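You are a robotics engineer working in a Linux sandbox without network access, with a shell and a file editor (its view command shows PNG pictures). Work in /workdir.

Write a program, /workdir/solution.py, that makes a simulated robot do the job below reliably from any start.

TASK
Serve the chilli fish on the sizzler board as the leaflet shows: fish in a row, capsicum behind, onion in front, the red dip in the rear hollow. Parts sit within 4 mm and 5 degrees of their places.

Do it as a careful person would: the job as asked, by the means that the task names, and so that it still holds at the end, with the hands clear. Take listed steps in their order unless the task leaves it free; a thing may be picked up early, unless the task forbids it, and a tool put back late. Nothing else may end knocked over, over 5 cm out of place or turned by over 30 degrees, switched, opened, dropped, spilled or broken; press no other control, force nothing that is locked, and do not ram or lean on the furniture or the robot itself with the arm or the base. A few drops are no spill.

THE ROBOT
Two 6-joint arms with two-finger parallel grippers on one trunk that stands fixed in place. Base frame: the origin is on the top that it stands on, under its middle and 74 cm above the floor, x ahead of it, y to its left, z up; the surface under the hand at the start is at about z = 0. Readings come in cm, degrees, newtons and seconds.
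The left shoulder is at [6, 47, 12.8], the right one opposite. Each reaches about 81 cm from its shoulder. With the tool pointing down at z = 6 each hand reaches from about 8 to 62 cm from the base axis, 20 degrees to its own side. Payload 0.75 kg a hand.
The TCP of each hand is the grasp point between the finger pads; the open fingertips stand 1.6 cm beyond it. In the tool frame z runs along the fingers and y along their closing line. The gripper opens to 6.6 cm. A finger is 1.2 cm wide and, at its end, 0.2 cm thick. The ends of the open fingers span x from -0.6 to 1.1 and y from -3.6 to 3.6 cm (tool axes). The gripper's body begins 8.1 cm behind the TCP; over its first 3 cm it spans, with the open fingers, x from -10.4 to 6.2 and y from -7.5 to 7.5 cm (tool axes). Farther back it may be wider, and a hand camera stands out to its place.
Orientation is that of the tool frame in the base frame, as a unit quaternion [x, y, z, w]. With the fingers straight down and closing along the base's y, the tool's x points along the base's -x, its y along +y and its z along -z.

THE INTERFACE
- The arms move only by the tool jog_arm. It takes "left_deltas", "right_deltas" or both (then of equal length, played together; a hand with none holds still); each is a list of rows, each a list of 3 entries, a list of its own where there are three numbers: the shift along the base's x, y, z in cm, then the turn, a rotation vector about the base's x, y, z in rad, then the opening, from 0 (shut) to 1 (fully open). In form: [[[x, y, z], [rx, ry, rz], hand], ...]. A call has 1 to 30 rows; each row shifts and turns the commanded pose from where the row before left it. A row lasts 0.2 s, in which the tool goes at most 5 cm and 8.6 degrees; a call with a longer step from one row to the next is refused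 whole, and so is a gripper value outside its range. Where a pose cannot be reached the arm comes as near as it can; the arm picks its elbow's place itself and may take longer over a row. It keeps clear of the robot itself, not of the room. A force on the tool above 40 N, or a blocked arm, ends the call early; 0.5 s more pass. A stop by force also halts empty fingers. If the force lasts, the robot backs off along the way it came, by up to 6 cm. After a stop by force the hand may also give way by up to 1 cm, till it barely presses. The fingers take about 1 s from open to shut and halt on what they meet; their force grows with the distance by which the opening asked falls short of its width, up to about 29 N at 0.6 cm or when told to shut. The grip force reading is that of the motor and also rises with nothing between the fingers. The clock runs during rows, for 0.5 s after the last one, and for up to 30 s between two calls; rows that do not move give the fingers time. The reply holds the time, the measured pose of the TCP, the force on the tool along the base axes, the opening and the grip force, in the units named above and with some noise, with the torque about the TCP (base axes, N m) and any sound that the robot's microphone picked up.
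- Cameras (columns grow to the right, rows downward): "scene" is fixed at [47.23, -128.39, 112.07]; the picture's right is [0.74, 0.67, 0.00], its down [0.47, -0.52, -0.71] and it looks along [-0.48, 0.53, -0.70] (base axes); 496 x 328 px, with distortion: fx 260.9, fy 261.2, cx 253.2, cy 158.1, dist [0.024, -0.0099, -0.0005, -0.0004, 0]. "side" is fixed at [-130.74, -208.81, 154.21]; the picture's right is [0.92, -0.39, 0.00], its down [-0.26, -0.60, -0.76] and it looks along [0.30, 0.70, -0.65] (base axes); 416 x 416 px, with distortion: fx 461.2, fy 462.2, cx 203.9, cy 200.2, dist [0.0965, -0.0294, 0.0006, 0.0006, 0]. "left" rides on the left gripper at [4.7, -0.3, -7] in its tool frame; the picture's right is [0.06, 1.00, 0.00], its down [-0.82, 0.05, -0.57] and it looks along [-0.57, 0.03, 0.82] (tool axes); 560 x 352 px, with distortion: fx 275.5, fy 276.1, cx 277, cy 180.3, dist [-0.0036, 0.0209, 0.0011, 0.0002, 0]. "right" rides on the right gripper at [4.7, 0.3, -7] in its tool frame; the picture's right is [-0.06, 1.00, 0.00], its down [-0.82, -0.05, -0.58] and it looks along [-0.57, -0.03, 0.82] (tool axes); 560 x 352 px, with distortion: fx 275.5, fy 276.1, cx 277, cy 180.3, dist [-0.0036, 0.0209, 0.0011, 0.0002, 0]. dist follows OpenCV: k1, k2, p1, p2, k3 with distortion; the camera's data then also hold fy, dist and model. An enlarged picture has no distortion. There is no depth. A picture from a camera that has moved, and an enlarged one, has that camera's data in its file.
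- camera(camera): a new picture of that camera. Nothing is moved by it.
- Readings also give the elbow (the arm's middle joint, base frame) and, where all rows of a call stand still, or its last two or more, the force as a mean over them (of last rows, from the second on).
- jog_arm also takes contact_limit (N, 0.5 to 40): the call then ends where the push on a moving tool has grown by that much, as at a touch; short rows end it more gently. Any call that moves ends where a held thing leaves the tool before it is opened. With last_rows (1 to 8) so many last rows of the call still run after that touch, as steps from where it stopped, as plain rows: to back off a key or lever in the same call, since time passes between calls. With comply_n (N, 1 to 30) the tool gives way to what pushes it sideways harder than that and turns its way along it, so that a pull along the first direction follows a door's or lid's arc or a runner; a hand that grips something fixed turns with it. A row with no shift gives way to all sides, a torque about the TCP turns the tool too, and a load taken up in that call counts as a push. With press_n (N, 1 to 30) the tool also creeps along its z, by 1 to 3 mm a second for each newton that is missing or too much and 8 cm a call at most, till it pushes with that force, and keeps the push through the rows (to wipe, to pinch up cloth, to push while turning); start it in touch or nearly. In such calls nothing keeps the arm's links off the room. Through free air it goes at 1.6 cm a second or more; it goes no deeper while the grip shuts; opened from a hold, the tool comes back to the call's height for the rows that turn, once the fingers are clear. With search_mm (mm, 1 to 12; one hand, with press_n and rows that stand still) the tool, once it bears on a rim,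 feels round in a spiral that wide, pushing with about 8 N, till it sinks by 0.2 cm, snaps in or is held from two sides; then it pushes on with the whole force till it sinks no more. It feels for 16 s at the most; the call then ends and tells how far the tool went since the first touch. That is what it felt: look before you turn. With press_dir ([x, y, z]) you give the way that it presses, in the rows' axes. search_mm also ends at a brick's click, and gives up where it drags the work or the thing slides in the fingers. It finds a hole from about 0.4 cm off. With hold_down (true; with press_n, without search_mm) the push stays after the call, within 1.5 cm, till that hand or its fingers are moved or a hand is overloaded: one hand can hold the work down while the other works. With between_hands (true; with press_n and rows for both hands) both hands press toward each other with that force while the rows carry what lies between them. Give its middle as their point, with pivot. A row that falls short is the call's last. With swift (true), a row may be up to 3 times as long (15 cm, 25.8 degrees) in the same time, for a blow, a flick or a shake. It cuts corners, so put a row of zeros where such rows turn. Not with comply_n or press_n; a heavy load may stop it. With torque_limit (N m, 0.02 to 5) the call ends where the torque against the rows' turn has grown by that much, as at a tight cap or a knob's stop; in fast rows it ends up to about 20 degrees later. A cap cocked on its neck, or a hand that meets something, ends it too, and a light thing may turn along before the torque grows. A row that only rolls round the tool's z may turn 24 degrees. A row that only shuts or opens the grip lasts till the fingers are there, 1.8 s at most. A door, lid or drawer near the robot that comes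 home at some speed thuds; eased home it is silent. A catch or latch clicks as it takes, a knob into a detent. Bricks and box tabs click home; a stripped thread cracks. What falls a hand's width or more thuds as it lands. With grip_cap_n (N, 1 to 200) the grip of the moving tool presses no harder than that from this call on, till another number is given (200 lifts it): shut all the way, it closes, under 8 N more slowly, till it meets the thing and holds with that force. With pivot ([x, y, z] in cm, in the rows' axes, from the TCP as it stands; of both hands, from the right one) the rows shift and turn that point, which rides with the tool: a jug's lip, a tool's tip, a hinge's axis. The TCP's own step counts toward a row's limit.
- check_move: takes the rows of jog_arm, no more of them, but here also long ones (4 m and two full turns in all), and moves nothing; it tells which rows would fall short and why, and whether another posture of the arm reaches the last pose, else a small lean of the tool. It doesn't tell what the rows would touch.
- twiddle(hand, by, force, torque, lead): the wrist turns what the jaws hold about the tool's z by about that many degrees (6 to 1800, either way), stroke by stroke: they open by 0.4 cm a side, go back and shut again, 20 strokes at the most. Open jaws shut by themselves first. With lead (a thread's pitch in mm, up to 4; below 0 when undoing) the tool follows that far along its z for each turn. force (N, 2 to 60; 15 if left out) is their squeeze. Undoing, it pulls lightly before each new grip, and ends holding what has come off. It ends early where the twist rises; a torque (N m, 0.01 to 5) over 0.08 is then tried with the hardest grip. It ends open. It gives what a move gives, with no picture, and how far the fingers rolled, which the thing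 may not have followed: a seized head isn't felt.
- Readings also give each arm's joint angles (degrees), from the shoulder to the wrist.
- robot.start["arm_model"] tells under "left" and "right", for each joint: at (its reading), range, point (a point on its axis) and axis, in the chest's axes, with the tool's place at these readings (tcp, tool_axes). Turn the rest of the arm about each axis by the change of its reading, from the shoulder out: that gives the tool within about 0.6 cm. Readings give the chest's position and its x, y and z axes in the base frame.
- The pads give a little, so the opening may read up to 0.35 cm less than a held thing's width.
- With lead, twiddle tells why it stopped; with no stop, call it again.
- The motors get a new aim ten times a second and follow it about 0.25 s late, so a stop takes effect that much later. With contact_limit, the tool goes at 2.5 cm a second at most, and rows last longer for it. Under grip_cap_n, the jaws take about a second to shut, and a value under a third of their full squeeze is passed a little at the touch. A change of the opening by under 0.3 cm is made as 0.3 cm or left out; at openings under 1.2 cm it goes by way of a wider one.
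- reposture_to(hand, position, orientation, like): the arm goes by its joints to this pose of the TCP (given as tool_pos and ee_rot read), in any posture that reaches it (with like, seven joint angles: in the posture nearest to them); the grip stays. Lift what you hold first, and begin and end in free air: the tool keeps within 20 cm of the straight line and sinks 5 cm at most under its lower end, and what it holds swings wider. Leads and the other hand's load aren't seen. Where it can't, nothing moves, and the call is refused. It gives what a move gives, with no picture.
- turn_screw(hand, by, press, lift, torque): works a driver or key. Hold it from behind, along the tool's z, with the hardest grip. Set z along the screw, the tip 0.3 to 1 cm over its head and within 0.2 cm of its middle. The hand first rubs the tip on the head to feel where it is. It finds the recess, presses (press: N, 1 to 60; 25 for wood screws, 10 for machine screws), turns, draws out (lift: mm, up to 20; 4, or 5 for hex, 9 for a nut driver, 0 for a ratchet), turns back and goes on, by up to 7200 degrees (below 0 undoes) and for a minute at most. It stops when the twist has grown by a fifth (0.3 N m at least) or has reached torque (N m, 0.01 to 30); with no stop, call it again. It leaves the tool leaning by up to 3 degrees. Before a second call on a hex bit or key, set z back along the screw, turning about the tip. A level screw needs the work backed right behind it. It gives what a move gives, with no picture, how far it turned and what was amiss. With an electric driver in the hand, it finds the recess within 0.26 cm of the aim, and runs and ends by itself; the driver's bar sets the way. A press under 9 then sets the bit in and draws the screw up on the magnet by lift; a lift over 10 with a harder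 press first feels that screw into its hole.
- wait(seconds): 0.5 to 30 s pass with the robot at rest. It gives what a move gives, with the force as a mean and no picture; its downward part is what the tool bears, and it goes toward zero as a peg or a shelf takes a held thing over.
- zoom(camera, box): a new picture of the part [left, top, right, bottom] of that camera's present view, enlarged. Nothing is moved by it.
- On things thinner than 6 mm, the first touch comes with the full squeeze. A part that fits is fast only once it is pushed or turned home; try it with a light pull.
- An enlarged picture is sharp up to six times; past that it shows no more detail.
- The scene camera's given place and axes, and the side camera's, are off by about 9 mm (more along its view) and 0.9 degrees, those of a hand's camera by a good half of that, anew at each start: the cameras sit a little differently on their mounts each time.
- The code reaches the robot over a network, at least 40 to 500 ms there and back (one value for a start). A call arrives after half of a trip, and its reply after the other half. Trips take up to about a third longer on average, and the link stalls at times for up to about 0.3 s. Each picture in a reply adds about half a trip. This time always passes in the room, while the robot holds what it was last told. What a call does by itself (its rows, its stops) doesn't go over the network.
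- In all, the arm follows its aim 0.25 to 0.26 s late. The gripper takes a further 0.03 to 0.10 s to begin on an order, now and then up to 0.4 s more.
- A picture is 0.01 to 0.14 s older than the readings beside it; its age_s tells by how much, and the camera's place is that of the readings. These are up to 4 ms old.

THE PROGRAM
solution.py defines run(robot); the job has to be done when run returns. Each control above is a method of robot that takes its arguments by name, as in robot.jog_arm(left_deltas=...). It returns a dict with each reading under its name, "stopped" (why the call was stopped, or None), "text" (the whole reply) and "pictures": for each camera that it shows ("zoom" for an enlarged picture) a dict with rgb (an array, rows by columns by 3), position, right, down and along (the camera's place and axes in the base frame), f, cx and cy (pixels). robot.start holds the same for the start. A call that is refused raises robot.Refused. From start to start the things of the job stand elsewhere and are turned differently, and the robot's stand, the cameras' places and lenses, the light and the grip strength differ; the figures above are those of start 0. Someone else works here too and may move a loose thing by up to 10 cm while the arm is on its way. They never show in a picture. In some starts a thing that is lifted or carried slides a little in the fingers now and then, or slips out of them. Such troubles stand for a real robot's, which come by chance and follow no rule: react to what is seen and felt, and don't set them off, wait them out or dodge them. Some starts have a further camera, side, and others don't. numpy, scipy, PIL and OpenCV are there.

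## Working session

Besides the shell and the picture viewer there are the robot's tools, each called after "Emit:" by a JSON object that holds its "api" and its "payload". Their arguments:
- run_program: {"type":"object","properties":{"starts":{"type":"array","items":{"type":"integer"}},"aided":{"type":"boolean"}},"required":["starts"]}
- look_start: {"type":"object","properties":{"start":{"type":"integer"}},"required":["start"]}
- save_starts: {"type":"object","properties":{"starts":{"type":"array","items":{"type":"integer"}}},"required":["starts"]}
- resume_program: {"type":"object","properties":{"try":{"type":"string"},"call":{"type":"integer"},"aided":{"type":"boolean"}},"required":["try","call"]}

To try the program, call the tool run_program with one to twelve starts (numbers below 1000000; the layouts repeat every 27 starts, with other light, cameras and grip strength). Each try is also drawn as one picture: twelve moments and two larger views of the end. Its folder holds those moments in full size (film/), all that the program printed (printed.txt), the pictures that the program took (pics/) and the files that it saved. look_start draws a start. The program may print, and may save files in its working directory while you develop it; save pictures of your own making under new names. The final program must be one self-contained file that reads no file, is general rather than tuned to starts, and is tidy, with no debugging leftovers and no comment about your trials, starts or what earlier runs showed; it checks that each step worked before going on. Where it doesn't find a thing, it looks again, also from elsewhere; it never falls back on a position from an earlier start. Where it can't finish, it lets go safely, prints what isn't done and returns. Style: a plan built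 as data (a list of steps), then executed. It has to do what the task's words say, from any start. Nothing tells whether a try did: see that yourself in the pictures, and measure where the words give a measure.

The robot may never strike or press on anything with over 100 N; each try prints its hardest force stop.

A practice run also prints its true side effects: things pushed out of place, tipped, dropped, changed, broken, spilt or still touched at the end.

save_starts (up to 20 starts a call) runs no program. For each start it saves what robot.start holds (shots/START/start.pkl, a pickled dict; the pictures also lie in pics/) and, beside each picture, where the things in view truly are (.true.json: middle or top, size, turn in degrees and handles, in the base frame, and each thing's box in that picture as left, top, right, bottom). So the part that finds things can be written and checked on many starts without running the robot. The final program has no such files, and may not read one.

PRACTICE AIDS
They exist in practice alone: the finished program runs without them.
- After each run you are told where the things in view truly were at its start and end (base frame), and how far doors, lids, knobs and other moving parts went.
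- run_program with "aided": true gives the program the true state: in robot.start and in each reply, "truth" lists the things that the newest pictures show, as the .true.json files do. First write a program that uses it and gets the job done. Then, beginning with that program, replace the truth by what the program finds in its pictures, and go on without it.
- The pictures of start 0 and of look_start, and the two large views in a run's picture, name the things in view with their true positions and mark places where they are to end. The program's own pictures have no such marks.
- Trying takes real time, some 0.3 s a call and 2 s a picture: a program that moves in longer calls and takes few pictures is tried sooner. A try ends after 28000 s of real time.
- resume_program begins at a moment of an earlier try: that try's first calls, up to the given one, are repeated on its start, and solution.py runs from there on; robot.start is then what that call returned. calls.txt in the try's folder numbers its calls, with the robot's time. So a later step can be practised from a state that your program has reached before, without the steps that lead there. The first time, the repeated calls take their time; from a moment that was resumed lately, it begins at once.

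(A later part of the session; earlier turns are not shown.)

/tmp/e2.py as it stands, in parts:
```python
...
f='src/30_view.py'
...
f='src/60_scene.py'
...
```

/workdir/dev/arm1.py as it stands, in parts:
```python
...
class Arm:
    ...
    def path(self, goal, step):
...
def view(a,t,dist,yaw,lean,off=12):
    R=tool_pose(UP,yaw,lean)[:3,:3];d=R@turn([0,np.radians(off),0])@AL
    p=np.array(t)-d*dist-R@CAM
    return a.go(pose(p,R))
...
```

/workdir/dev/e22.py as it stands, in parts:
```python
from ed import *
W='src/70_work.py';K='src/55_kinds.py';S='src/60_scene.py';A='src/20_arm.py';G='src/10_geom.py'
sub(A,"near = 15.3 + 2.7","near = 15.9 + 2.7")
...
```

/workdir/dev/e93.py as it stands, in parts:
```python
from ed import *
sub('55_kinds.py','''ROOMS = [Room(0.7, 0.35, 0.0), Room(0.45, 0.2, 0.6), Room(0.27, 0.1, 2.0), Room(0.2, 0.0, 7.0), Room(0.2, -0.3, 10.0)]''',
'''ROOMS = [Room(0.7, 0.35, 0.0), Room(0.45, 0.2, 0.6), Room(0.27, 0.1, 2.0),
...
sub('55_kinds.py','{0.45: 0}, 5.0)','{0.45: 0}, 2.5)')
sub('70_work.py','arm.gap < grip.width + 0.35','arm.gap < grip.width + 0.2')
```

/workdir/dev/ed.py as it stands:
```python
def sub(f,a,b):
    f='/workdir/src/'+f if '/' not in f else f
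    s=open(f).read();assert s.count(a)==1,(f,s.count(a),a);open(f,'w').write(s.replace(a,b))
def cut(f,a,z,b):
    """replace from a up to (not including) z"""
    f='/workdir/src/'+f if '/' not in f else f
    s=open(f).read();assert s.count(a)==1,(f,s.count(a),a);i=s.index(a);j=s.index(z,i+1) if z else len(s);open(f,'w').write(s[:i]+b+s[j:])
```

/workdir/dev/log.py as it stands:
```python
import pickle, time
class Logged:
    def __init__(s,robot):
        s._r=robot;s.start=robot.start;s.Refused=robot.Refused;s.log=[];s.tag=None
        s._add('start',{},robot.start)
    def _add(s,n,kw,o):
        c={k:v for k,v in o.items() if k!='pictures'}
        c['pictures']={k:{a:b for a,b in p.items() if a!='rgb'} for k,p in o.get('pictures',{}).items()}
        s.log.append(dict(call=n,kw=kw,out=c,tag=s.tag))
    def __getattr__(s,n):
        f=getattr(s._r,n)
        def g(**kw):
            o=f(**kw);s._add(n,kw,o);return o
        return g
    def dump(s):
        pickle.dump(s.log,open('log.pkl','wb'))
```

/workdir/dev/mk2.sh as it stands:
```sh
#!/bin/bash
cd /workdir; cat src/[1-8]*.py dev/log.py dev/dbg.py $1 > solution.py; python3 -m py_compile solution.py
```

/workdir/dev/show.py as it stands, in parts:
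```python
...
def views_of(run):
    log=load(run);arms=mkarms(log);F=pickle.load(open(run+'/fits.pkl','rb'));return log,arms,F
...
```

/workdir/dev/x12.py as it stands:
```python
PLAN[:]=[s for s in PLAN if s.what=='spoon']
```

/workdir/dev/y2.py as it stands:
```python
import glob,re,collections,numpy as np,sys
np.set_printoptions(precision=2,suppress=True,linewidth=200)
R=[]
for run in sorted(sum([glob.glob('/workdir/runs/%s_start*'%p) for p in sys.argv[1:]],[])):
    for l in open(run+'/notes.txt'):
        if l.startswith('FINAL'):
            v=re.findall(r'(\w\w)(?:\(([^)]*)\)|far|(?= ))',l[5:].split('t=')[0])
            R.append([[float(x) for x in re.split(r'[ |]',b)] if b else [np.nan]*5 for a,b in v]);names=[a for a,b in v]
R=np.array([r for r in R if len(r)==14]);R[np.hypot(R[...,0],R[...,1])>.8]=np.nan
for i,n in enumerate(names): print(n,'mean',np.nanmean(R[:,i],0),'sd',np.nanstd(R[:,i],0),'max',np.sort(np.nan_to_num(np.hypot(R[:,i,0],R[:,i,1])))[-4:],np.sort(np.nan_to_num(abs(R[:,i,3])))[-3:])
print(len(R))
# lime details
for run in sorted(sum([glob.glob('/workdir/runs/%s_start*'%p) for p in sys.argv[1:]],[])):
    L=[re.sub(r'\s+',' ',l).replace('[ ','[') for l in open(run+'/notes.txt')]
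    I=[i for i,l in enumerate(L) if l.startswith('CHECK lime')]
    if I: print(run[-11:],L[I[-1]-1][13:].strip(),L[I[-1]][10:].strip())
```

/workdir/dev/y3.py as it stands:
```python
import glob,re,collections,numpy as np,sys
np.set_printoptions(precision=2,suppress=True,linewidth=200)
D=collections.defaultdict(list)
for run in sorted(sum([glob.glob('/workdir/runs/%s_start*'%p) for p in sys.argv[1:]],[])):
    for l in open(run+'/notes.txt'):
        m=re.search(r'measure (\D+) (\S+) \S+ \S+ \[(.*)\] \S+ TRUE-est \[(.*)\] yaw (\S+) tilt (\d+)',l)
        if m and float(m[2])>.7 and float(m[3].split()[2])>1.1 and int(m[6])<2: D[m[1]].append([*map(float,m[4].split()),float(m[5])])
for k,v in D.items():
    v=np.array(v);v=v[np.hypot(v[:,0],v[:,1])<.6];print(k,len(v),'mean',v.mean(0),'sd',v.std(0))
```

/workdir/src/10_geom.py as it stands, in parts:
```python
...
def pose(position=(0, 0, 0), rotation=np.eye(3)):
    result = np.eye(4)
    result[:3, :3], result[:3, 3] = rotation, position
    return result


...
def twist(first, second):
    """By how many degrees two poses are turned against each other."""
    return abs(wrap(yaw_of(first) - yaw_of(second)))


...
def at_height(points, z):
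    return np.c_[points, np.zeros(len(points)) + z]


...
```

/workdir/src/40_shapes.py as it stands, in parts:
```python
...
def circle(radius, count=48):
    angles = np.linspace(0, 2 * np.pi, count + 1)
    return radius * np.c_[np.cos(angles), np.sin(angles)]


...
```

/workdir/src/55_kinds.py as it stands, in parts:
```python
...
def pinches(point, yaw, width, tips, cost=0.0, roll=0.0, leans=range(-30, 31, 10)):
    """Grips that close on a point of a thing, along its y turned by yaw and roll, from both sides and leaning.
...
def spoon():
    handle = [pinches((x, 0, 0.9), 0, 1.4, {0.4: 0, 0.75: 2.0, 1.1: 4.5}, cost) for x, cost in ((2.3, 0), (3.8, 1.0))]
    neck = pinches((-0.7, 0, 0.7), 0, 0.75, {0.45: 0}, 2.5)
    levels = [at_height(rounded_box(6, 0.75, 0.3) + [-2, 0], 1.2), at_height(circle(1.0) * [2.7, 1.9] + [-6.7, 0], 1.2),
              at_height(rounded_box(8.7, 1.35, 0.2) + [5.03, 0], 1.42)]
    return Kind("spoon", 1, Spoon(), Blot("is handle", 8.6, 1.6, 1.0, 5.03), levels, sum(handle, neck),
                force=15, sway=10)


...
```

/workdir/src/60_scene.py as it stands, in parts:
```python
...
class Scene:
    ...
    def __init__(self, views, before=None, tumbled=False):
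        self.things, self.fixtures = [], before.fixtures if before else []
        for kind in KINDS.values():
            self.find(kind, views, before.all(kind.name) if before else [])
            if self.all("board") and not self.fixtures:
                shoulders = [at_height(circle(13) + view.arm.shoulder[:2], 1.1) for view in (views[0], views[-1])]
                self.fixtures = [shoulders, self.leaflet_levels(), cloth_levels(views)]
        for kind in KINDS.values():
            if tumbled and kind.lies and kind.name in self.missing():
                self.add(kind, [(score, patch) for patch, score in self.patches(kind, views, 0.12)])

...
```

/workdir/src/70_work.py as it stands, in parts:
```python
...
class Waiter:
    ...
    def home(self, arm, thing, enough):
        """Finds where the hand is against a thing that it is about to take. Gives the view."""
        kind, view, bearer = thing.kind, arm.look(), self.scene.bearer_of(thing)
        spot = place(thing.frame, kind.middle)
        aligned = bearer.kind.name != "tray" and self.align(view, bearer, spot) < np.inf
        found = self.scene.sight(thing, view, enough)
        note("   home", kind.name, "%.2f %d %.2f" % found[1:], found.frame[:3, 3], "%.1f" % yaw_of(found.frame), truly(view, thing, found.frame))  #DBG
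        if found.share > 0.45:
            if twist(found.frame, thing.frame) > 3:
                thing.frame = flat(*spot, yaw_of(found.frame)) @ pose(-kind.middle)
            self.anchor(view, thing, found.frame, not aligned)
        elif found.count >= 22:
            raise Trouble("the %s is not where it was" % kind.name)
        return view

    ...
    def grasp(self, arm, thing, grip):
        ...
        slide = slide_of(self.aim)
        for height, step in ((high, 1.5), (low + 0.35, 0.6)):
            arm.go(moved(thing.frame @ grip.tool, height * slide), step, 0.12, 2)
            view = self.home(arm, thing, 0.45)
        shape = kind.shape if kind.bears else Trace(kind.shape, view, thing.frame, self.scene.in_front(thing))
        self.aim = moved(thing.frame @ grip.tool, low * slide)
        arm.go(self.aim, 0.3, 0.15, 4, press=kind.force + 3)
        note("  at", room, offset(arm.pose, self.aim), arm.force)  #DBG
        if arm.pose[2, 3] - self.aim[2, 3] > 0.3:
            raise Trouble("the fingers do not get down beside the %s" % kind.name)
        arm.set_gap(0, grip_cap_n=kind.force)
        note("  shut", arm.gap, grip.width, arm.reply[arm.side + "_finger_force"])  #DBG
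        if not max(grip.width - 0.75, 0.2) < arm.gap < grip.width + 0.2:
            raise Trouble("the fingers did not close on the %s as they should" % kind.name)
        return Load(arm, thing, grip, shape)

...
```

View /workdir/pics/m.png

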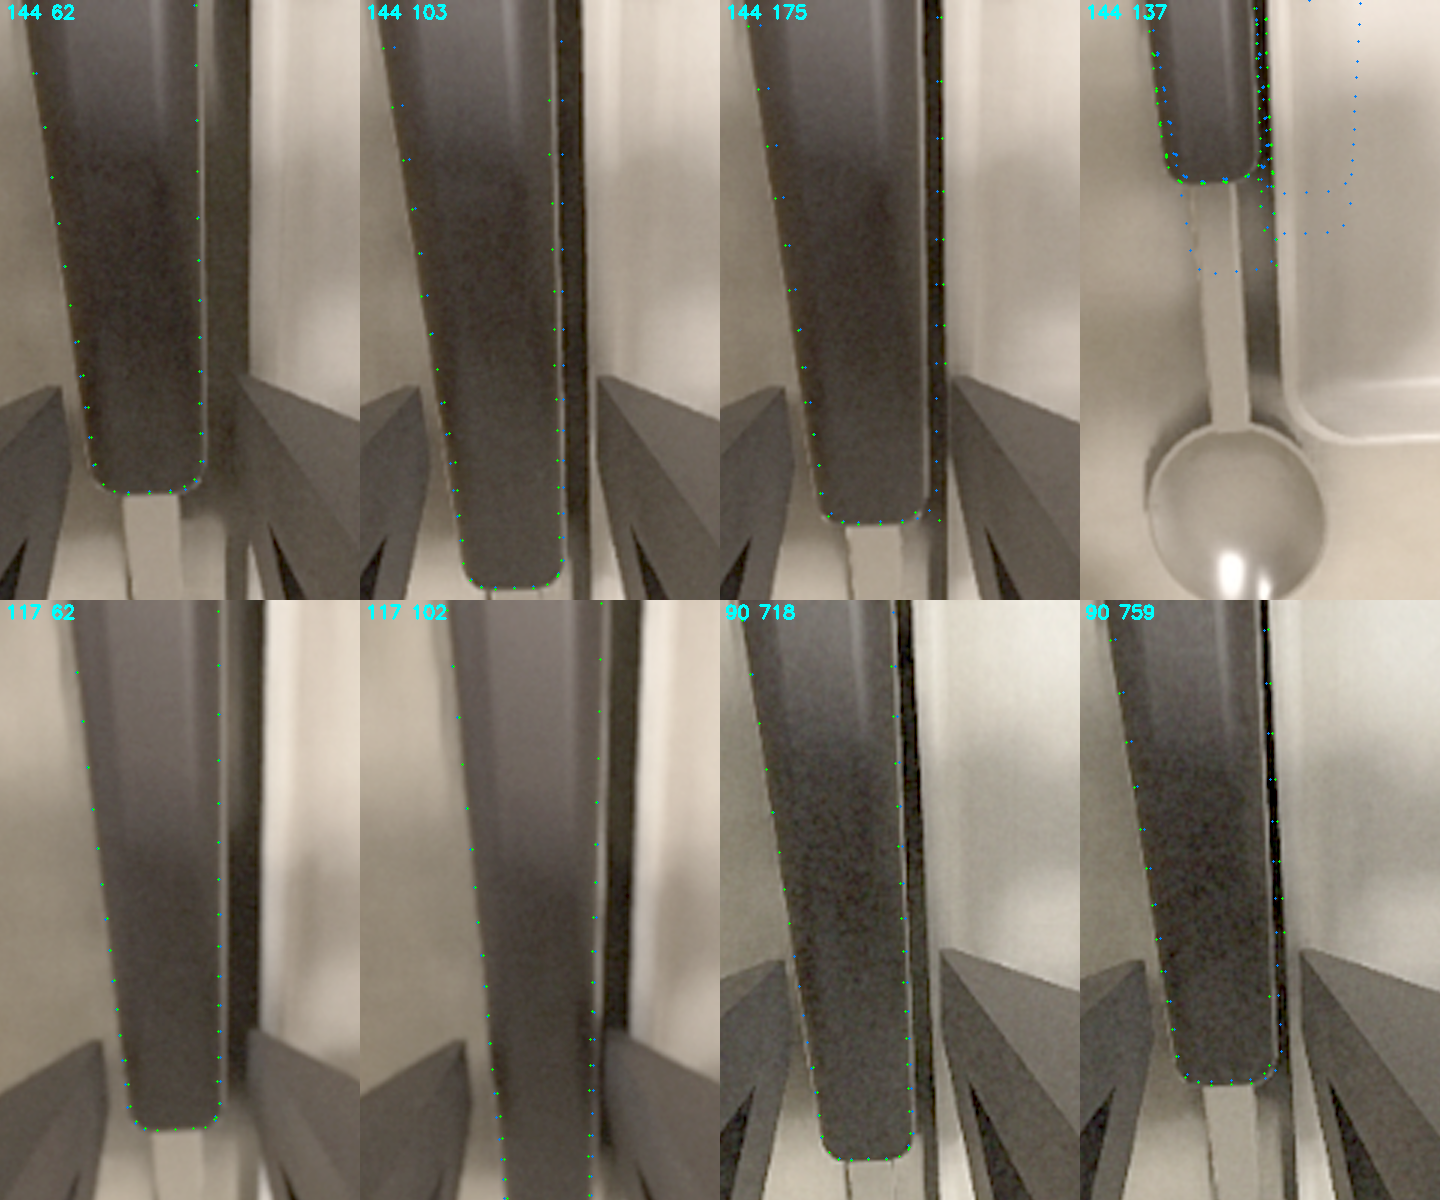

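```bash
cd /workdir; cat > dev/e94.py <<'E'
from ed import *
sub('55_kinds.py','''    handle = [pinches((x, 0, 0.9), 0, 1.4, {0.4: 0, 0.75: 2.0, 1.1: 4.5}, cost) for x, cost in ((2.3, 0), (3.8, 1.0))]
''','''    handle = [pinches((x, y, 0.9), 0, 1.4, {0.4: 0, 0.75: 2.0}, cost)
              for x, y, cost in ((2.3, 0, 0), (3.8, 0, 1.0), (2.3, 0.2, 1.0), (2.3, -0.2, 1.0))]
''')
sub('55_kinds.py','{0.45: 0}, 2.5)','{0.45: 0}, 2.0)')
sub('70_work.py','if arm.pose[2, 3] - self.aim[2, 3] > 0.3:','if arm.pose[2, 3] - self.aim[2, 3] > (0.15 if arm.force[2] > 12 else 0.3):')
sub('70_work.py','if twist(found.frame, thing.frame) > 3:','if twist(found.frame, thing.frame) > 3 and found.count >= 22:')
E
python3 dev/e94.py; grep -E "spoon|SURVEY" runs/025_start144/notes.txt | sed 's/  */ /g' | cut -c1-150 | tail -22; python3 - <<'E'
import sys;sys.path.insert(0,'dev')
from show import *
log,arms,F=views_of('runs/025_start144')
print([(f['i'],round(f['found'][1],2)) for f in F if f['kind']=='spoon' and f['i']>275][::7])
E
```

```text
find spoon 0.61 [ 46.8 -43.2] 0.46
SURVEY, missing []
 measure spoon 0.84 50 0.05 [ 47.05 -43.25 -0. ] 178.3 TRUE-est [-0.5 -0.34 -0.01] yaw -2.1 tilt 0 pic 255
CHECK spoon 0 54.79 -96.9 t=501 far
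 home spoon 0.79 28 0.08 [ 47.01 -43.33 0.07] 178.6 TRUE-est [-0.46 -0.26 -0.08] yaw -2.4 tilt 0 pic 257
 home spoon 0.72 29 0.09 [ 46.87 -43.23 0.18] 178.0 TRUE-est [-0.32 -0.36 -0.19] yaw -1.8 tilt 0 pic 260
 home spoon 0.70 28 0.09 [ 46.93 -43.29 0.13] 177.6 TRUE-est [-0.38 -0.3 -0.14] yaw -1.4 tilt 0 pic 262
TROUBLE spoon the right arm was stopped (stopped in row 7 (right hand): the held thing left the tool; the commanded pose is now the measured one)
keep spoon [0.38]
keep spoon [0.21]
find spoon 0.57 [ 10.4 -38.8] 0.50
SURVEY, missing []
 measure spoon 0.37 52 0.08 [ 15.45 -42.71 -0.02] 136.5 TRUE-est [28.04 8.22 2.21] yaw 53.5 tilt 9 pic 329
 measure spoon 0.38 49 0.14 [ 16.01 -43.37 0.02] 136.1 TRUE-est [27.48 8.88 2.17] yaw 53.9 tilt 9 pic 331
 measure spoon 0.47 54 0.13 [ 16.36 -44.04 -0.04] 135.1 TRUE-est [27.13 9.54 2.23] yaw 54.8 tilt 9 pic 334
TROUBLE spoon the spoon is not where it was
keep spoon [0.55]
SURVEY, missing []
 measure spoon 0.42 54 0.10 [ 16.19 -43.67 0.02] 135.2 TRUE-est [27.38 9.22 2.17] yaw 55.1 tilt 9 pic 364
 measure spoon 0.36 45 0.13 [ 16.13 -43.67 -0.01] 135.0 TRUE-est [27.45 9.22 2.2 ] yaw 55.2 tilt 9 pic 366
 measure spoon 0.42 54 0.09 [ 16.21 -43.7 0.02] 135.1 TRUE-est [27.36 9.26 2.17] yaw 55.1 tilt 9 pic 368
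TROUBLE spoon the spoon is not where it was
[(329, np.float64(0.37)), (331, np.float64(0.38)), (334, np.float64(0.36)), (364, np.float64(0.42)), (366, np.float64(0.36)), (368, np.float64(0.42))]
```

```bash
cd /workdir; cat > dev/e95.py <<'E'
from ed import *
sub('60_scene.py','''[at_height(circle(13) + view.arm.shoulder[:2], 1.1) for view in (views[0], views[-1])]''','''[at_height(circle(11) + arm.shoulder[:2], 1.1) for arm in {view.arm for view in views}]''')
E
python3 dev/e95.py; dev/mk2.sh dev/x12.py
```

```text
(no output)
```

Emit:
{"api": "run_program", "payload": {"starts": [144,117,90,171,198], "aided": true}}

```text
start 144: the program ran to its end; ended at 164 s after 84 calls; force stops 0; side effects: none; picture: runs/026_start144/film.png
truly, at the start (base frame, cm): wooden sizzler board middle [35.2, 3.7, 1.0], turned -84.0 degrees; black sizzler dish middle [38.6, 45.0, 1.4], turned -11.0 degrees; glazed chilli fish piece middle [38.8, -37.2, 1.6], turned 37.0 degrees; glazed chilli fish piece middle [27.2, -29.7, 1.6], turned 15.0 degrees; glazed chilli fish piece middle [27.8, -21.0, 1.6], turned 15.0 degrees; glazed chilli fish piece middle [34.3, -23.5, 1.6], turned 10.0 degrees; glazed chilli fish piece middle [34.5, -30.0, 1.6], turned -5.0 degrees; capsicum chunk middle [42.3, -21.2, 1.3], turned 125.0 degrees; capsicum chunk middle [30.8, -36.4, 1.3], turned -91.0 degrees; red onion chunk middle [42.4, -29.9, 1.3], turned 134.0 degrees; red onion chunk middle [47.5, -29.5, 1.3], turned -100.0 degrees; glass of chilli dip middle [46.0, 31.8, 2.1], turned -101.0 degrees; glass of soy dip middle [37.2, 33.6, 2.1], turned -101.0 degrees; lime half middle [28.1, 35.3, 1.5], turned -101.0 degrees; black handled serving spoon middle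 [47.7, -43.6, 0.7], turned 179.0 degrees; sizzler leaflet middle [62.2, 4.0, 13.3], turned -90.0 degrees
truly, at the end (base frame, cm): wooden sizzler board middle [35.2, 3.7, 1.0], turned -84.0 degrees; black sizzler dish middle [38.6, 45.0, 1.4], turned -11.0 degrees; glazed chilli fish piece middle [38.8, -37.0, 1.6], turned 37.0 degrees; glazed chilli fish piece middle [27.1, -29.6, 1.6], turned 15.0 degrees; glazed chilli fish piece middle [27.7, -20.9, 1.6], turned 15.0 degrees; glazed chilli fish piece middle [34.2, -23.3, 1.6], turned 10.0 degrees; glazed chilli fish piece middle [34.4, -29.8, 1.6], turned -5.0 degrees; capsicum chunk middle [42.2, -21.0, 1.3], turned 125.0 degrees; capsicum chunk middle [30.8, -36.2, 1.3], turned -91.0 degrees; red onion chunk middle [42.3, -29.7, 1.3], turned 134.0 degrees; red onion chunk middle [47.4, -29.3, 1.3], turned -100.0 degrees; glass of chilli dip middle [46.0, 31.8, 2.1], turned -101.0 degrees; glass of soy dip middle [37.2, 33.6, 2.1], turned -101.0 degrees; lime half middle [28.1, 35.3, 1.5], turned -101.0 degrees; black handled serving spoon middle [27.1, 7.7, 2.1], turned -85.0 degrees; grey serving tray middle [37.9, 41.5, 0.7], turned -101.0 degrees

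start 117: the program ran to its end; ended at 335 s after 159 calls; force stops 0; side effects: none; picture: runs/026_start117/film.png
truly, at the start (base frame, cm): wooden sizzler board middle [35.2, 3.7, 1.0], turned -84.0 degrees; black sizzler dish middle [38.6, 45.0, 1.4], turned -11.0 degrees; glazed chilli fish piece middle [38.8, -37.2, 1.6], turned 37.0 degrees; glazed chilli fish piece middle [27.2, -29.7, 1.6], turned 15.0 degrees; glazed chilli fish piece middle [27.8, -21.0, 1.6], turned 15.0 degrees; glazed chilli fish piece middle [34.3, -23.5, 1.6], turned 10.0 degrees; glazed chilli fish piece middle [34.5, -30.0, 1.6], turned -5.0 degrees; capsicum chunk middle [42.3, -21.2, 1.3], turned 125.0 degrees; capsicum chunk middle [30.8, -36.4, 1.3], turned -91.0 degrees; red onion chunk middle [42.4, -29.9, 1.3], turned 134.0 degrees; red onion chunk middle [47.5, -29.5, 1.3], turned -100.0 degrees; glass of chilli dip middle [46.0, 31.8, 2.1], turned -101.0 degrees; glass of soy dip middle [37.2, 33.6, 2.1], turned -101.0 degrees; black handled serving spoon middle [47.7, -43.6, 0.7], turned 179.0 degrees; sizzler leaflet middle [62.2, 4.0, 13.3], turned -90.0 degrees; white food tray middle [37.5, -30.5, 0.7], turned -90.0 degrees
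truly, at the end (base frame, cm): wooden sizzler board middle [35.2, 3.7, 1.0], turned -84.0 degrees; black sizzler dish middle [38.6, 45.0, 1.4], turned -11.0 degrees; glazed chilli fish piece middle [39.0, -37.0, 1.6], turned 37.0 degrees; glazed chilli fish piece middle [27.4, -29.5, 1.6], turned 15.0 degrees; glazed chilli fish piece middle [27.9, -20.8, 1.6], turned 15.0 degrees; glazed chilli fish piece middle [34.4, -23.3, 1.6], turned 10.0 degrees; glazed chilli fish piece middle [34.7, -29.8, 1.6], turned -5.0 degrees; capsicum chunk middle [42.4, -21.0, 1.3], turned 125.0 degrees; capsicum chunk middle [31.0, -36.2, 1.3], turned -91.0 degrees; red onion chunk middle [42.6, -29.6, 1.3], turned 134.0 degrees; red onion chunk middle [47.7, -29.2, 1.3], turned -100.0 degrees; glass of chilli dip middle [46.0, 31.8, 2.1], turned -101.0 degrees; glass of soy dip middle [37.2, 33.6, 2.1], turned -101.0 degrees; lime half middle [28.1, 35.3, 1.5], turned -101.0 degrees; black handled serving spoon middle [27.2, 7.8, 2.1], turned -84.0 degrees; grey serving tray middle [37.9, 41.5, 0.7], turned -101.0 degrees

start 90: the program ran to its end; ended at 169 s after 84 calls; force stops 0; side effects: none; picture: runs/026_start90/film.png
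truly, at the start (base frame, cm): wooden sizzler board middle [35.2, 3.7, 1.0], turned -85.0 degrees; black sizzler dish middle [38.6, 45.0, 1.4], turned -11.0 degrees; glazed chilli fish piece middle [38.8, -37.2, 1.6], turned 37.0 degrees; glazed chilli fish piece middle [27.2, -29.7, 1.6], turned 15.0 degrees; glazed chilli fish piece middle [27.8, -21.0, 1.6], turned 15.0 degrees; glazed chilli fish piece middle [34.3, -23.5, 1.6], turned 10.0 degrees; glazed chilli fish piece middle [34.5, -30.0, 1.6], turned -5.0 degrees; capsicum chunk middle [42.3, -21.2, 1.3], turned 125.0 degrees; capsicum chunk middle [30.8, -36.4, 1.3], turned -91.0 degrees; red onion chunk middle [42.4, -29.9, 1.3], turned 134.0 degrees; red onion chunk middle [47.5, -29.5, 1.3], turned -100.0 degrees; glass of chilli dip middle [46.1, 31.8, 2.1], turned -101.0 degrees; glass of soy dip middle [37.2, 33.5, 2.1], turned -101.0 degrees; black handled serving spoon middle [47.7, -43.7, 0.7], turned 179.0 degrees; white food tray middle [37.5, -30.5, 0.7], turned -90.0 degrees; sizzler leaflet middle [62.2, 4.0, 13.3], turned -90.0 degrees
truly, at the end (base frame, cm): wooden sizzler board middle [35.2, 3.7, 1.0], turned -85.0 degrees; black sizzler dish middle [38.6, 45.0, 1.4], turned -11.0 degrees; glazed chilli fish piece middle [38.8, -36.9, 1.6], turned 37.0 degrees; glazed chilli fish piece middle [27.1, -29.5, 1.6], turned 15.0 degrees; glazed chilli fish piece middle [27.6, -20.8, 1.6], turned 15.0 degrees; glazed chilli fish piece middle [34.1, -23.2, 1.6], turned 11.0 degrees; glazed chilli fish piece middle [34.4, -29.7, 1.6], turned -4.0 degrees; capsicum chunk middle [42.1, -20.9, 1.3], turned 126.0 degrees; capsicum chunk middle [30.8, -36.2, 1.3], turned -90.0 degrees;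 red onion chunk middle [42.3, -29.6, 1.3], turned 134.0 degrees; red onion chunk middle [47.4, -29.1, 1.3], turned -99.0 degrees; glass of chilli dip middle [46.1, 31.8, 2.1], turned -101.0 degrees; glass of soy dip middle [37.2, 33.5, 2.1], turned -101.0 degrees; lime half middle [28.1, 35.3, 1.5], turned -101.0 degrees; black handled serving spoon middle [27.2, 7.6, 2.1], turned -84.0 degrees; grey serving tray middle [37.9, 41.5, 0.7], turned -101.0 degrees

start 171: the program ran to its end; ended at 191 s after 116 calls; force stops 0; side effects: none; picture: runs/026_start171/film.png
truly, at the start (base frame, cm): wooden sizzler board middle [35.2, 3.7, 1.0], turned -85.0 degrees; black sizzler dish middle [38.6, 45.0, 1.4], turned -11.0 degrees; glazed chilli fish piece middle [38.8, -37.2, 1.6], turned 37.0 degrees; glazed chilli fish piece middle [27.2, -29.7, 1.6], turned 15.0 degrees; glazed chilli fish piece middle [27.8, -21.0, 1.6], turned 15.0 degrees; glazed chilli fish piece middle [34.3, -23.5, 1.6], turned 10.0 degrees; glazed chilli fish piece middle [34.5, -30.0, 1.6], turned -5.0 degrees; capsicum chunk middle [42.3, -21.2, 1.3], turned 125.0 degrees; capsicum chunk middle [30.8, -36.4, 1.3], turned -91.0 degrees; red onion chunk middle [42.4, -29.9, 1.3], turned 134.0 degrees; red onion chunk middle [47.5, -29.5, 1.3], turned -100.0 degrees; glass of chilli dip middle [46.1, 31.8, 2.1], turned -101.0 degrees; glass of soy dip middle [37.2, 33.5, 2.1], turned -101.0 degrees; lime half middle [28.1, 35.3, 1.5], turned -101.0 degrees; black handled serving spoon middle [47.7, -43.7, 0.7], turned 179.0 degrees; white food tray middle [37.5, -30.5, 0.7], turned -90.0 degrees
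truly, at the end (base frame, cm): wooden sizzler board middle [35.2, 3.7, 1.0], turned -85.0 degrees; black sizzler dish middle [38.6, 45.0, 1.4], turned -11.0 degrees; glazed chilli fish piece middle [38.9, -37.1, 1.6], turned 37.0 degrees; glazed chilli fish piece middle [27.2, -29.6, 1.6], turned 15.0 degrees; glazed chilli fish piece middle [27.8, -20.9, 1.6], turned 15.0 degrees; glazed chilli fish piece middle [34.3, -23.4, 1.6], turned 10.0 degrees; glazed chilli fish piece middle [34.5, -29.9, 1.6], turned -5.0 degrees; capsicum chunk middle [30.9, -36.3, 1.3], turned -91.0 degrees; glass of chilli dip middle [46.1, 31.8, 2.1], turned -101.0 degrees; glass of soy dip middle [37.2, 33.5, 2.1], turned -101.0 degrees; lime half middle [28.1, 35.3, 1.5], turned -101.0 degrees; black handled serving spoon middle [27.1, 7.8, 2.1], turned -84.0 degrees; grey serving tray middle [37.9, 41.5, 0.7], turned -101.0 degrees; white food tray middle [37.5, -30.4, 0.7], turned -90.0 degrees; yellow napkin middle [36.1, -56.0, 0.6], its own corners [[28.6, -55.8, 0.1], [18.4, -65.4, 0.2], [37.1, -49.8, 0.2], [55.5, -49.3, 0.9]], 54% lying open

start 198: the program ran to its end; ended at 142 s after 87 calls; force stops 0; side effects: none; picture: runs/026_start198/film.png
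truly, at the start (base frame, cm): wooden sizzler board middle [35.2, 3.7, 1.0], turned -85.0 degrees; black sizzler dish middle [38.6, 45.0, 1.4], turned -11.0 degrees; glazed chilli fish piece middle [38.8, -37.2, 1.6], turned 37.0 degrees; glazed chilli fish piece middle [27.2, -29.7, 1.6], turned 15.0 degrees; glazed chilli fish piece middle [27.8, -21.0, 1.6], turned 15.0 degrees; glazed chilli fish piece middle [34.3, -23.5, 1.6], turned 10.0 degrees; glazed chilli fish piece middle [34.5, -30.0, 1.6], turned -5.0 degrees; capsicum chunk middle [42.3, -21.2, 1.3], turned 125.0 degrees; capsicum chunk middle [30.8, -36.4, 1.3], turned -91.0 degrees; red onion chunk middle [42.4, -29.9, 1.3], turned 134.0 degrees; red onion chunk middle [47.5, -29.5, 1.3], turned -100.0 degrees; glass of chilli dip middle [46.1, 31.8, 2.1], turned -101.0 degrees; glass of soy dip middle [37.2, 33.5, 2.1], turned -101.0 degrees; lime half middle [28.1, 35.3, 1.5], turned -101.0 degrees; black handled serving spoon middle [47.7, -43.7, 0.7], turned 179.0 degrees; white food tray middle [37.5, -30.5, 0.7], turned -90.0 degrees
truly, at the end (base frame, cm): wooden sizzler board middle [35.2, 3.7, 1.0], turned -85.0 degrees; black sizzler dish middle [38.6, 45.0, 1.4], turned -11.0 degrees; glazed chilli fish piece middle [38.7, -36.9, 1.6], turned 37.0 degrees; glazed chilli fish piece middle [27.1, -29.5, 1.6], turned 15.0 degrees; glazed chilli fish piece middle [27.6, -20.8, 1.6], turned 15.0 degrees; glazed chilli fish piece middle [34.1, -23.2, 1.6], turned 10.0 degrees; glazed chilli fish piece middle [34.4, -29.7, 1.6], turned -4.0 degrees; capsicum chunk middle [42.2, -20.9, 1.3], turned 126.0 degrees; capsicum chunk middle [30.7, -36.2, 1.3], turned -90.0 degrees; red onion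 chunk middle [42.3, -29.6, 1.3], turned 134.0 degrees; red onion chunk middle [47.4, -29.2, 1.3], turned -100.0 degrees; glass of chilli dip middle [46.1, 31.8, 2.1], turned -101.0 degrees; glass of soy dip middle [37.2, 33.5, 2.1], turned -101.0 degrees; lime half middle [28.1, 35.3, 1.5], turned -101.0 degrees; black handled serving spoon middle [27.2, 7.8, 2.1], turned -86.0 degrees; grey serving tray middle [37.9, 41.5, 0.7], turned -101.0 degrees
```

```bash
cd /workdir; for s in 144 117 90 171 198; do echo == $s; grep -E "LEG| at |shut|TROUBLE|CHECK" runs/026_start$s/notes.txt | sed 's/Room(opening=//; s/  */ /g' | cut -c1-125 | head -14; done
```

```text
== 144
CHECK spoon 0 55.12 -95.5 t=102 far
LEG right [2.3 0.2 0.9] 1.40 tip 0.50 lean -10 cost 17.7 [ 47.57 -43.42] -> [27.16 7.78 1.4 ] -85 tilt 0
 at 0.2, keep=-0.2, cost=11.0) [-0.04 0.11 -0.11 0. 0. 0. ] [-2.1 -3.6 10.1]
 shut 1.32 1.40 14.00
CHECK spoon 1 0.08 -0.3 t=157 (-0.0 0.2 0.0|-1|0)
CHECK spoon 0 0.09 -0.3 t=159 (-0.0 0.2 0.0|-1|0)
== 117
CHECK spoon 0 55.16 -95.8 t=111 far
LEG right [2.3 0. 1. ] 1.40 tip 0.85 lean -10 cost 18.7 [ 47.51 -43.52] -> [27.27 7.79 1.4 ] -84 tilt 0
 at 0.2, keep=-0.2, cost=11.0) [-0.34 -0.13 -0.81 -0. 0.02 -0. ] [-8.8 -0.1 20.4]
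TROUBLE spoon the fingers do not get down beside the spoon
CHECK spoon 0 55.10 -95.5 t=197 far
LEG right [3.8 0. 1. ] 1.40 tip 0.85 lean -10 cost 17.6 [ 47.65 -43.38] -> [27.08 7.74 1.4 ] -84 tilt 0
 at 0.2, keep=-0.1, cost=9.0) [ 0.06 0.12 -0.12 0. 0. 0.01] [ 1.1 -1.7 6.1]
 shut 1.33 1.40 13.40
CHECK spoon 1 0.32 -1.5 t=274 (0.2 0.2 0.0|-2|0)
LEG left [2.3 0. 0.9] 1.40 tip 0.40 lean 0 cost 5.0 [27.23 7.46] -> [27.08 7.74 1.4 ] -84 tilt 0
 at 0.7, keep=0.35, cost=0.0) [ 0.02 0.08 -0.02 -0. 0. 0. ] [ 0.4 -0.4 0.6]
 shut 1.33 1.40 13.60
CHECK spoon 2 0.16 0.1 t=328 (-0.1 0.3 0.0|0|0)
CHECK spoon 0 0.16 0.1 t=330 (-0.1 0.3 0.0|0|0)
== 90
CHECK spoon 0 55.37 -95.9 t=109 far
LEG right [2.3 0. 0.9] 1.40 tip 0.50 lean -10 cost 16.7 [ 47.54 -43.74] -> [27.16 7.75 1.4 ] -85 tilt 0
 at 0.2, keep=-0.2, cost=11.0) [-0.08 0.03 -0.15 -0. 0. 0.01] [ 1.5 -2.7 7.1]
 shut 1.32 1.40 14.20
CHECK spoon 1 0.24 0.2 t=162 (0.2 0.2 0.0|1|0)
CHECK spoon 0 0.25 0.2 t=164 (0.2 0.2 0.0|1|0)
== 171
CHECK spoon 0 55.27 -95.3 t=85 far
LEG right [2.3 0.2 0.9] 1.40 tip 0.50 lean -10 cost 17.8 [ 47.6 -43.56] -> [27.24 7.83 1.4 ] -84 tilt 0
 at 0.2, keep=-0.2, cost=11.0) [-0.05 0.11 -0.01 0.01 -0. 0. ] [-3. -1.4 3.7]
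 shut 1.32 1.40 12.80
CHECK spoon 1 0.30 -0.5 t=145 (-0.2 0.2 0.0|0|0)
LEG left [2.3 0. 0.9] 1.40 tip 0.40 lean 0 cost 5.0 [27.38 8.1 ] -> [27.24 7.83 1.4 ] -84 tilt 0
 at 0.7, keep=0.35, cost=0.0) [-0.02 0.01 0.13 -0. -0. -0. ] [-2.2 3.3 0.2]
 shut 1.32 1.40 13.80
CHECK spoon 2 0.10 0.2 t=185 (0.0 0.1 0.0|1|0)
CHECK spoon 0 0.11 0.3 t=186 (0.0 0.1 0.0|1|0)
== 198
CHECK spoon 0 55.49 -95.6 t=87 far
LEG right [2.3 0.2 0.9] 1.40 tip 0.50 lean -10 cost 15.7 [ 47.5 -43.76] -> [27.12 7.86 1.4 ] -85 tilt 0
 at 0.2, keep=-0.1, cost=9.0) [ 0.14 0.11 0.25 0. -0.01 0. ] [-9.9 -1.7 19.1]
 shut 1.34 1.40 12.80
CHECK spoon 1 0.13 -1.4 t=136 (0.0 0.2 0.0|-1|0)
CHECK spoon 0 0.14 -1.4 t=138 (0.0 0.2 0.0|-1|0)
```

```bash
cd /workdir; cat > dev/e96.py <<'E'
from ed import *
cut('55_kinds.py','    handle = [pinches((x, y, 0.9)','    neck = ','''    """Its handle is taken a little off the middle, so that one finger fits a narrow gap beside it."""
    handle = [pinches((x, y, 0.9), 0, 1.4, {0.4: 0, 0.75: 2.5}, cost) for x, cost in ((2.3, 0), (3.8, 1.0)) for y in (-0.2, 0.2)]
''')
E
python3 dev/e96.py; sed -i 's/^    handle = \[pinches((x, y, 0.9), 0, 1.4, {0.4: 0, 0.75: 2.5}, cost) for x/    handle = [pinches((x, y, 0.9), 0, 1.4, {0.4: 0, 0.75: 2.5}, cost)\n              for x/' src/55_kinds.py; grep -n "def spoon" -A9 src/55_kinds.py; python3 dev/y2.py 024; python3 dev/y3.py 024 | head -40
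```

```text
138:def spoon():
139-    """Its handle is taken a little off the middle, so that one finger fits a narrow gap beside it."""
140-    handle = [pinches((x, y, 0.9), 0, 1.4, {0.4: 0, 0.75: 2.5}, cost)
141-              for x, cost in ((2.3, 0), (3.8, 1.0)) for y in (-0.2, 0.2)]
142-    neck = pinches((-0.7, 0, 0.7), 0, 0.75, {0.45: 0}, 2.0)
143-    levels = [at_height(rounded_box(6, 0.75, 0.3) + [-2, 0], 1.2), at_height(circle(1.0) * [2.7, 1.9] + [-6.7, 0], 1.2),
144-              at_height(rounded_box(8.7, 1.35, 0.2) + [5.03, 0], 1.42)]
145-    return Kind("spoon", 1, Spoon(), Blot("is handle", 8.6, 1.6, 1.0, 5.03), levels, sum(handle, neck),
146-                force=15, sway=10)
147-
di mean [0.05 0.05 0.   0.25 0.  ] sd [0.08 0.11 0.   0.6  0.  ] max [0.2  0.22 0.22 0.22] [1. 1. 1.]
fi mean [ 0.05 -0.04  0.   -0.42  0.08] sd [0.1  0.13 0.   1.04 0.28] max [0.2  0.22 0.22 0.32] [1. 2. 2.]
fi mean [ 0.03 -0.02  0.   -0.33  0.08] sd [0.11 0.12 0.   0.62 0.28] max [0.22 0.22 0.22 0.28] [1. 1. 1.]
fi mean [-0.04 -0.06  0.   -0.83  0.08] sd [0.1  0.1  0.   1.07 0.28] max [0.14 0.22 0.22 0.32] [2. 2. 3.]
fi mean [-0.03 -0.07  0.   -1.    0.08] sd [0.15 0.07 0.   1.   0.28] max [0.22 0.22 0.3  0.3 ] [2. 2. 3.]
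fi mean [-0.1  -0.08  0.   -0.75  0.08] sd [0.14 0.09 0.   1.01 0.28] max [0.22 0.22 0.28 0.4 ] [2. 2. 2.]
ca mean [ 0.07 -0.06  0.01 -0.17  0.  ] sd [0.09 0.12 0.03 0.9  0.  ] max [0.22 0.22 0.22 0.28] [1. 1. 2.]
ca mean [-0.01 -0.08  0.01 -0.67  0.  ] sd [0.1  0.12 0.03 0.62 0.  ] max [0.2  0.22 0.22 0.32] [1. 1. 2.]
on mean [-0.01  0.01  0.   -0.5   0.  ] sd [0.1  0.14 0.   0.65 0.  ] max [0.22 0.22 0.22 0.3 ] [1. 1. 2.]
on mean [-0.09 -0.02  0.   -0.5   0.  ] sd [0.14 0.12 0.   0.76 0.  ] max [0.28 0.32 0.32 0.32] [1. 1. 1.]
so mean [0.03 0.02 0.   0.   0.  ] sd [0.08 0.16 0.   0.   0.  ] max [0.22 0.22 0.32 0.32] [0. 0. 0.]
ch mean [0.04 0.05 0.   0.   0.  ] sd [0.13 0.1  0.   0.   0.  ] max [0.22 0.22 0.22 0.3 ] [0. 0. 0.]
sp mean [-0.    0.01  0.   -0.17  0.  ] sd [0.14 0.13 0.   0.55 0.  ] max [0.22 0.22 0.3  0.3 ] [1. 1. 1.]
li mean [ 0.02 -0.07  0.    0.    0.  ] sd [0.11 0.12 0.   0.   0.  ] max [0.2  0.22 0.22 0.28] [0. 0. 0.]
12
24_start100 0.98 50 0.01 [28.25 -10.66 1.48] 137.3 TRUE-est [0.05 -0.14 -0.08] yaw -114.0 tilt 0 pic 1190 0 0.14 -135.0 t=2148 (0.2 -0.1 0.0|0|0)
24_start101 0.99 50 0.01 [21.96 -14.09 1.42] 89.3 TRUE-est [-0. -0.11 -0.02] yaw -108.0 tilt 0 pic 687 0 0.18 180.0 t=1380 (0.0 -0.2 0.0|0|0)
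24_start104 1.00 50 0.01 [27.21 -9.2 1.41] 85.9 TRUE-est [0.01 -0.13 -0.01] yaw -119.0 tilt 0 pic 814 0 0.20 180.0 t=1443 (0.0 0.2 0.0|0|0)
024_start83 0.98 50 0.01 [28.16 -6.18 1.45] -48.3 TRUE-est [-0.15 -0. -0.05] yaw -86.0 tilt 0 pic 874 0 0.11 45.0 t=1616 (0.1 -0.1 0.0|0|0)
024_start84 0.96 50 0.01 [29.4 -5.66 1.49] 151.7 TRUE-est [-0.03 -0.08 -0.09] yaw -105.0 tilt 0 pic 959 0 0.11 -120.0 t=1916 (0.1 -0.1 0.0|0|0)
024_start86 0.97 50 0.01 [30.53 -5.75 1.43] 153.8 TRUE-est [0.05 -0.09 -0.03] yaw -108.0 tilt 0 pic 922 0 0.13 -120.0 t=1676 (-0.0 0.1 0.0|0|0)
024_start87 0.99 50 0.01 [23.67 -15.5 1.41] 85.7 TRUE-est [-0.02 -0.05 -0.01] yaw -65.0 tilt 0 pic 858 0 0.15 -180.0 t=1611 (0.1 -0.1 0.0|0|0)
024_start90 0.99 50 0.01 [22.01 9.17 1.36] -39.7 TRUE-est [-0.03 -0.02 0.04] yaw -101.0 tilt 0 pic 1089 0 0.16 45.0 t=2265 (0.0 -0.2 0.0|0|0)
024_start92 0.98 50 0.01 [27.5 -4.92 1.44] 143.8 TRUE-est [-0.13 -0.04 -0.04] yaw -81.0 tilt 0 pic 928 0 0.09 -120.0 t=1678 (0.1 -0.2 0.0|0|0)
024_start93 0.99 50 0.01 [29.63 -5.28 1.41] 151.8 TRUE-est [-0.11 0.06 -0.01] yaw -95.0 tilt 0 pic 991 0 0.15 -120.0 t=1893 (-0.2 -0.2 0.0|0|0)
024_start96 0.98 50 0.01 [28.42 0.03 1.45] 163.2 TRUE-est [-0.08 -0.01 -0.05] yaw -81.0 tilt 0 pic 889 0 0.15 -105.0 t=1509 (-0.1 0.0 0.0|0|0)
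024_start98 0.97 50 0.01 [30.91 -6.42 1.39] 142.2 TRUE-est [0.12 -0.07 0.01] yaw -92.0 tilt 0 pic 919 0 0.20 -135.0 t=1741 (-0.1 -0.0 0.0|0|0)
dish 47 mean [ 0.03 -0.01  0.05 -0.1 ] sd [0.08 0.04 0.04 0.39]
fish 200 mean [ 0.02 -0.02 -0.01 -0.37] sd [0.07 0.07 0.04 0.6 ]
capsicum 90 mean [-0.05 -0.    0.05 -0.55] sd [0.07 0.08 0.03 0.48]
onion 94 mean [ 0.03 -0.01  0.06 -0.62] sd [0.08 0.06 0.04 0.45]
soy dip 47 mean [ -0.01  -0.03   0.05 -87.57] sd [ 0.11  0.05  0.04 29.42]
chilli dip 33 mean [   0.04   -0.01    0.05 -104.37] sd [ 0.08  0.07  0.06 37.14]
spoon 34 mean [ 0.    0.03 -0.07  0.1 ] sd [0.05 0.05 0.03 0.36]
lime 26 mean [ -0.03  -0.06  -0.03 -96.54] sd [ 0.08  0.05  0.04 15.56]
```

```bash
cd /workdir && ls && ls src dev && wc -l src/*.py && cat dev/mk2.sh && grep -n "#DBG" src/*.py | wc -l
```

```text
__pycache__
dev
old
pics
runs
shots
solution.py
src
start0
tab.py
dev:
a1.py
a2.py
a3.py
a4.py
a5.py
a6.py
a7.py
a8.py
ac.py
ac2.py
ac3.py
ac4.py
an.py
arm1.py
b1.py
b2.py
b3.py
b4.py
b5.py
b6.py
b7.py
b8.py
bad66.npy
base0.py
c1.py
c2.py
c3.py
c4.py
c5.py
c6.py
c7.py
c8.py
cams7.pkl
d1.py
d10.py
d11.py
d12.py
d13.py
d14.py
d15.py
d16.py
d17.py
d18.py
d19.py
d2.py
d3.py
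d4.py
d5.py
d6.py
d7.py
d8.py
d9.py
dbg.py
e1.py
e2.py
e22.py
e3.py
e4.py
e5.py
e6.py
e90.py
e91.py
e92.py
e93.py
e94.py
e95.py
e96.py
ed.py
exp.py
fish.npy
fitshape.py
follows.pkl
fr1.py
fr2.py
g1.py
gs.py
kin0.py
leaf.npy
lg.py
lib.py
log.py
mk.sh
mk2.sh
mont.py
mounts.pkl
nn.sh
rect.py
replay.py
rf.py
show.py
sl.py
sl2.py
sm.py
sm2.sh
sp1.py
sp2.py
sp3.py
sp4.py
sp5.py
st.py
stitch.py
sv.py
tr.py
track.pkl
w1.py
w2.py
w3.py
x1.py
x10.py
x11.py
x12.py
x2.py
x3.py
x4.py
x5.py
x6.py
x7.py
x8.py
x9.py
y1.py
y2.py
y3.py
y4.py
y5.py
y6.py
y7.py
y8.py
y9.py
z1.py
z10.py
z2.py
z3.py
z4.py
z5.py
z6.py
z7.py
z8.py
z9.py

src:
10_geom.py
20_arm.py
30_view.py
40_shapes.py
45_sight.py
50_calib.py
55_kinds.py
60_scene.py
65_route.py
70_work.py
80_plan.py
   101 src/10_geom.py
   207 src/20_arm.py
   218 src/30_view.py
   214 src/40_shapes.py
   126 src/45_sight.py
    68 src/50_calib.py
   182 src/55_kinds.py
   231 src/60_scene.py
    89 src/65_route.py
   536 src/70_work.py
    28 src/80_plan.py
  2000 total
#!/bin/bash
cd /workdir; cat src/[1-8]*.py dev/log.py dev/dbg.py $1 > solution.py; python3 -m py_compile solution.py
22
```

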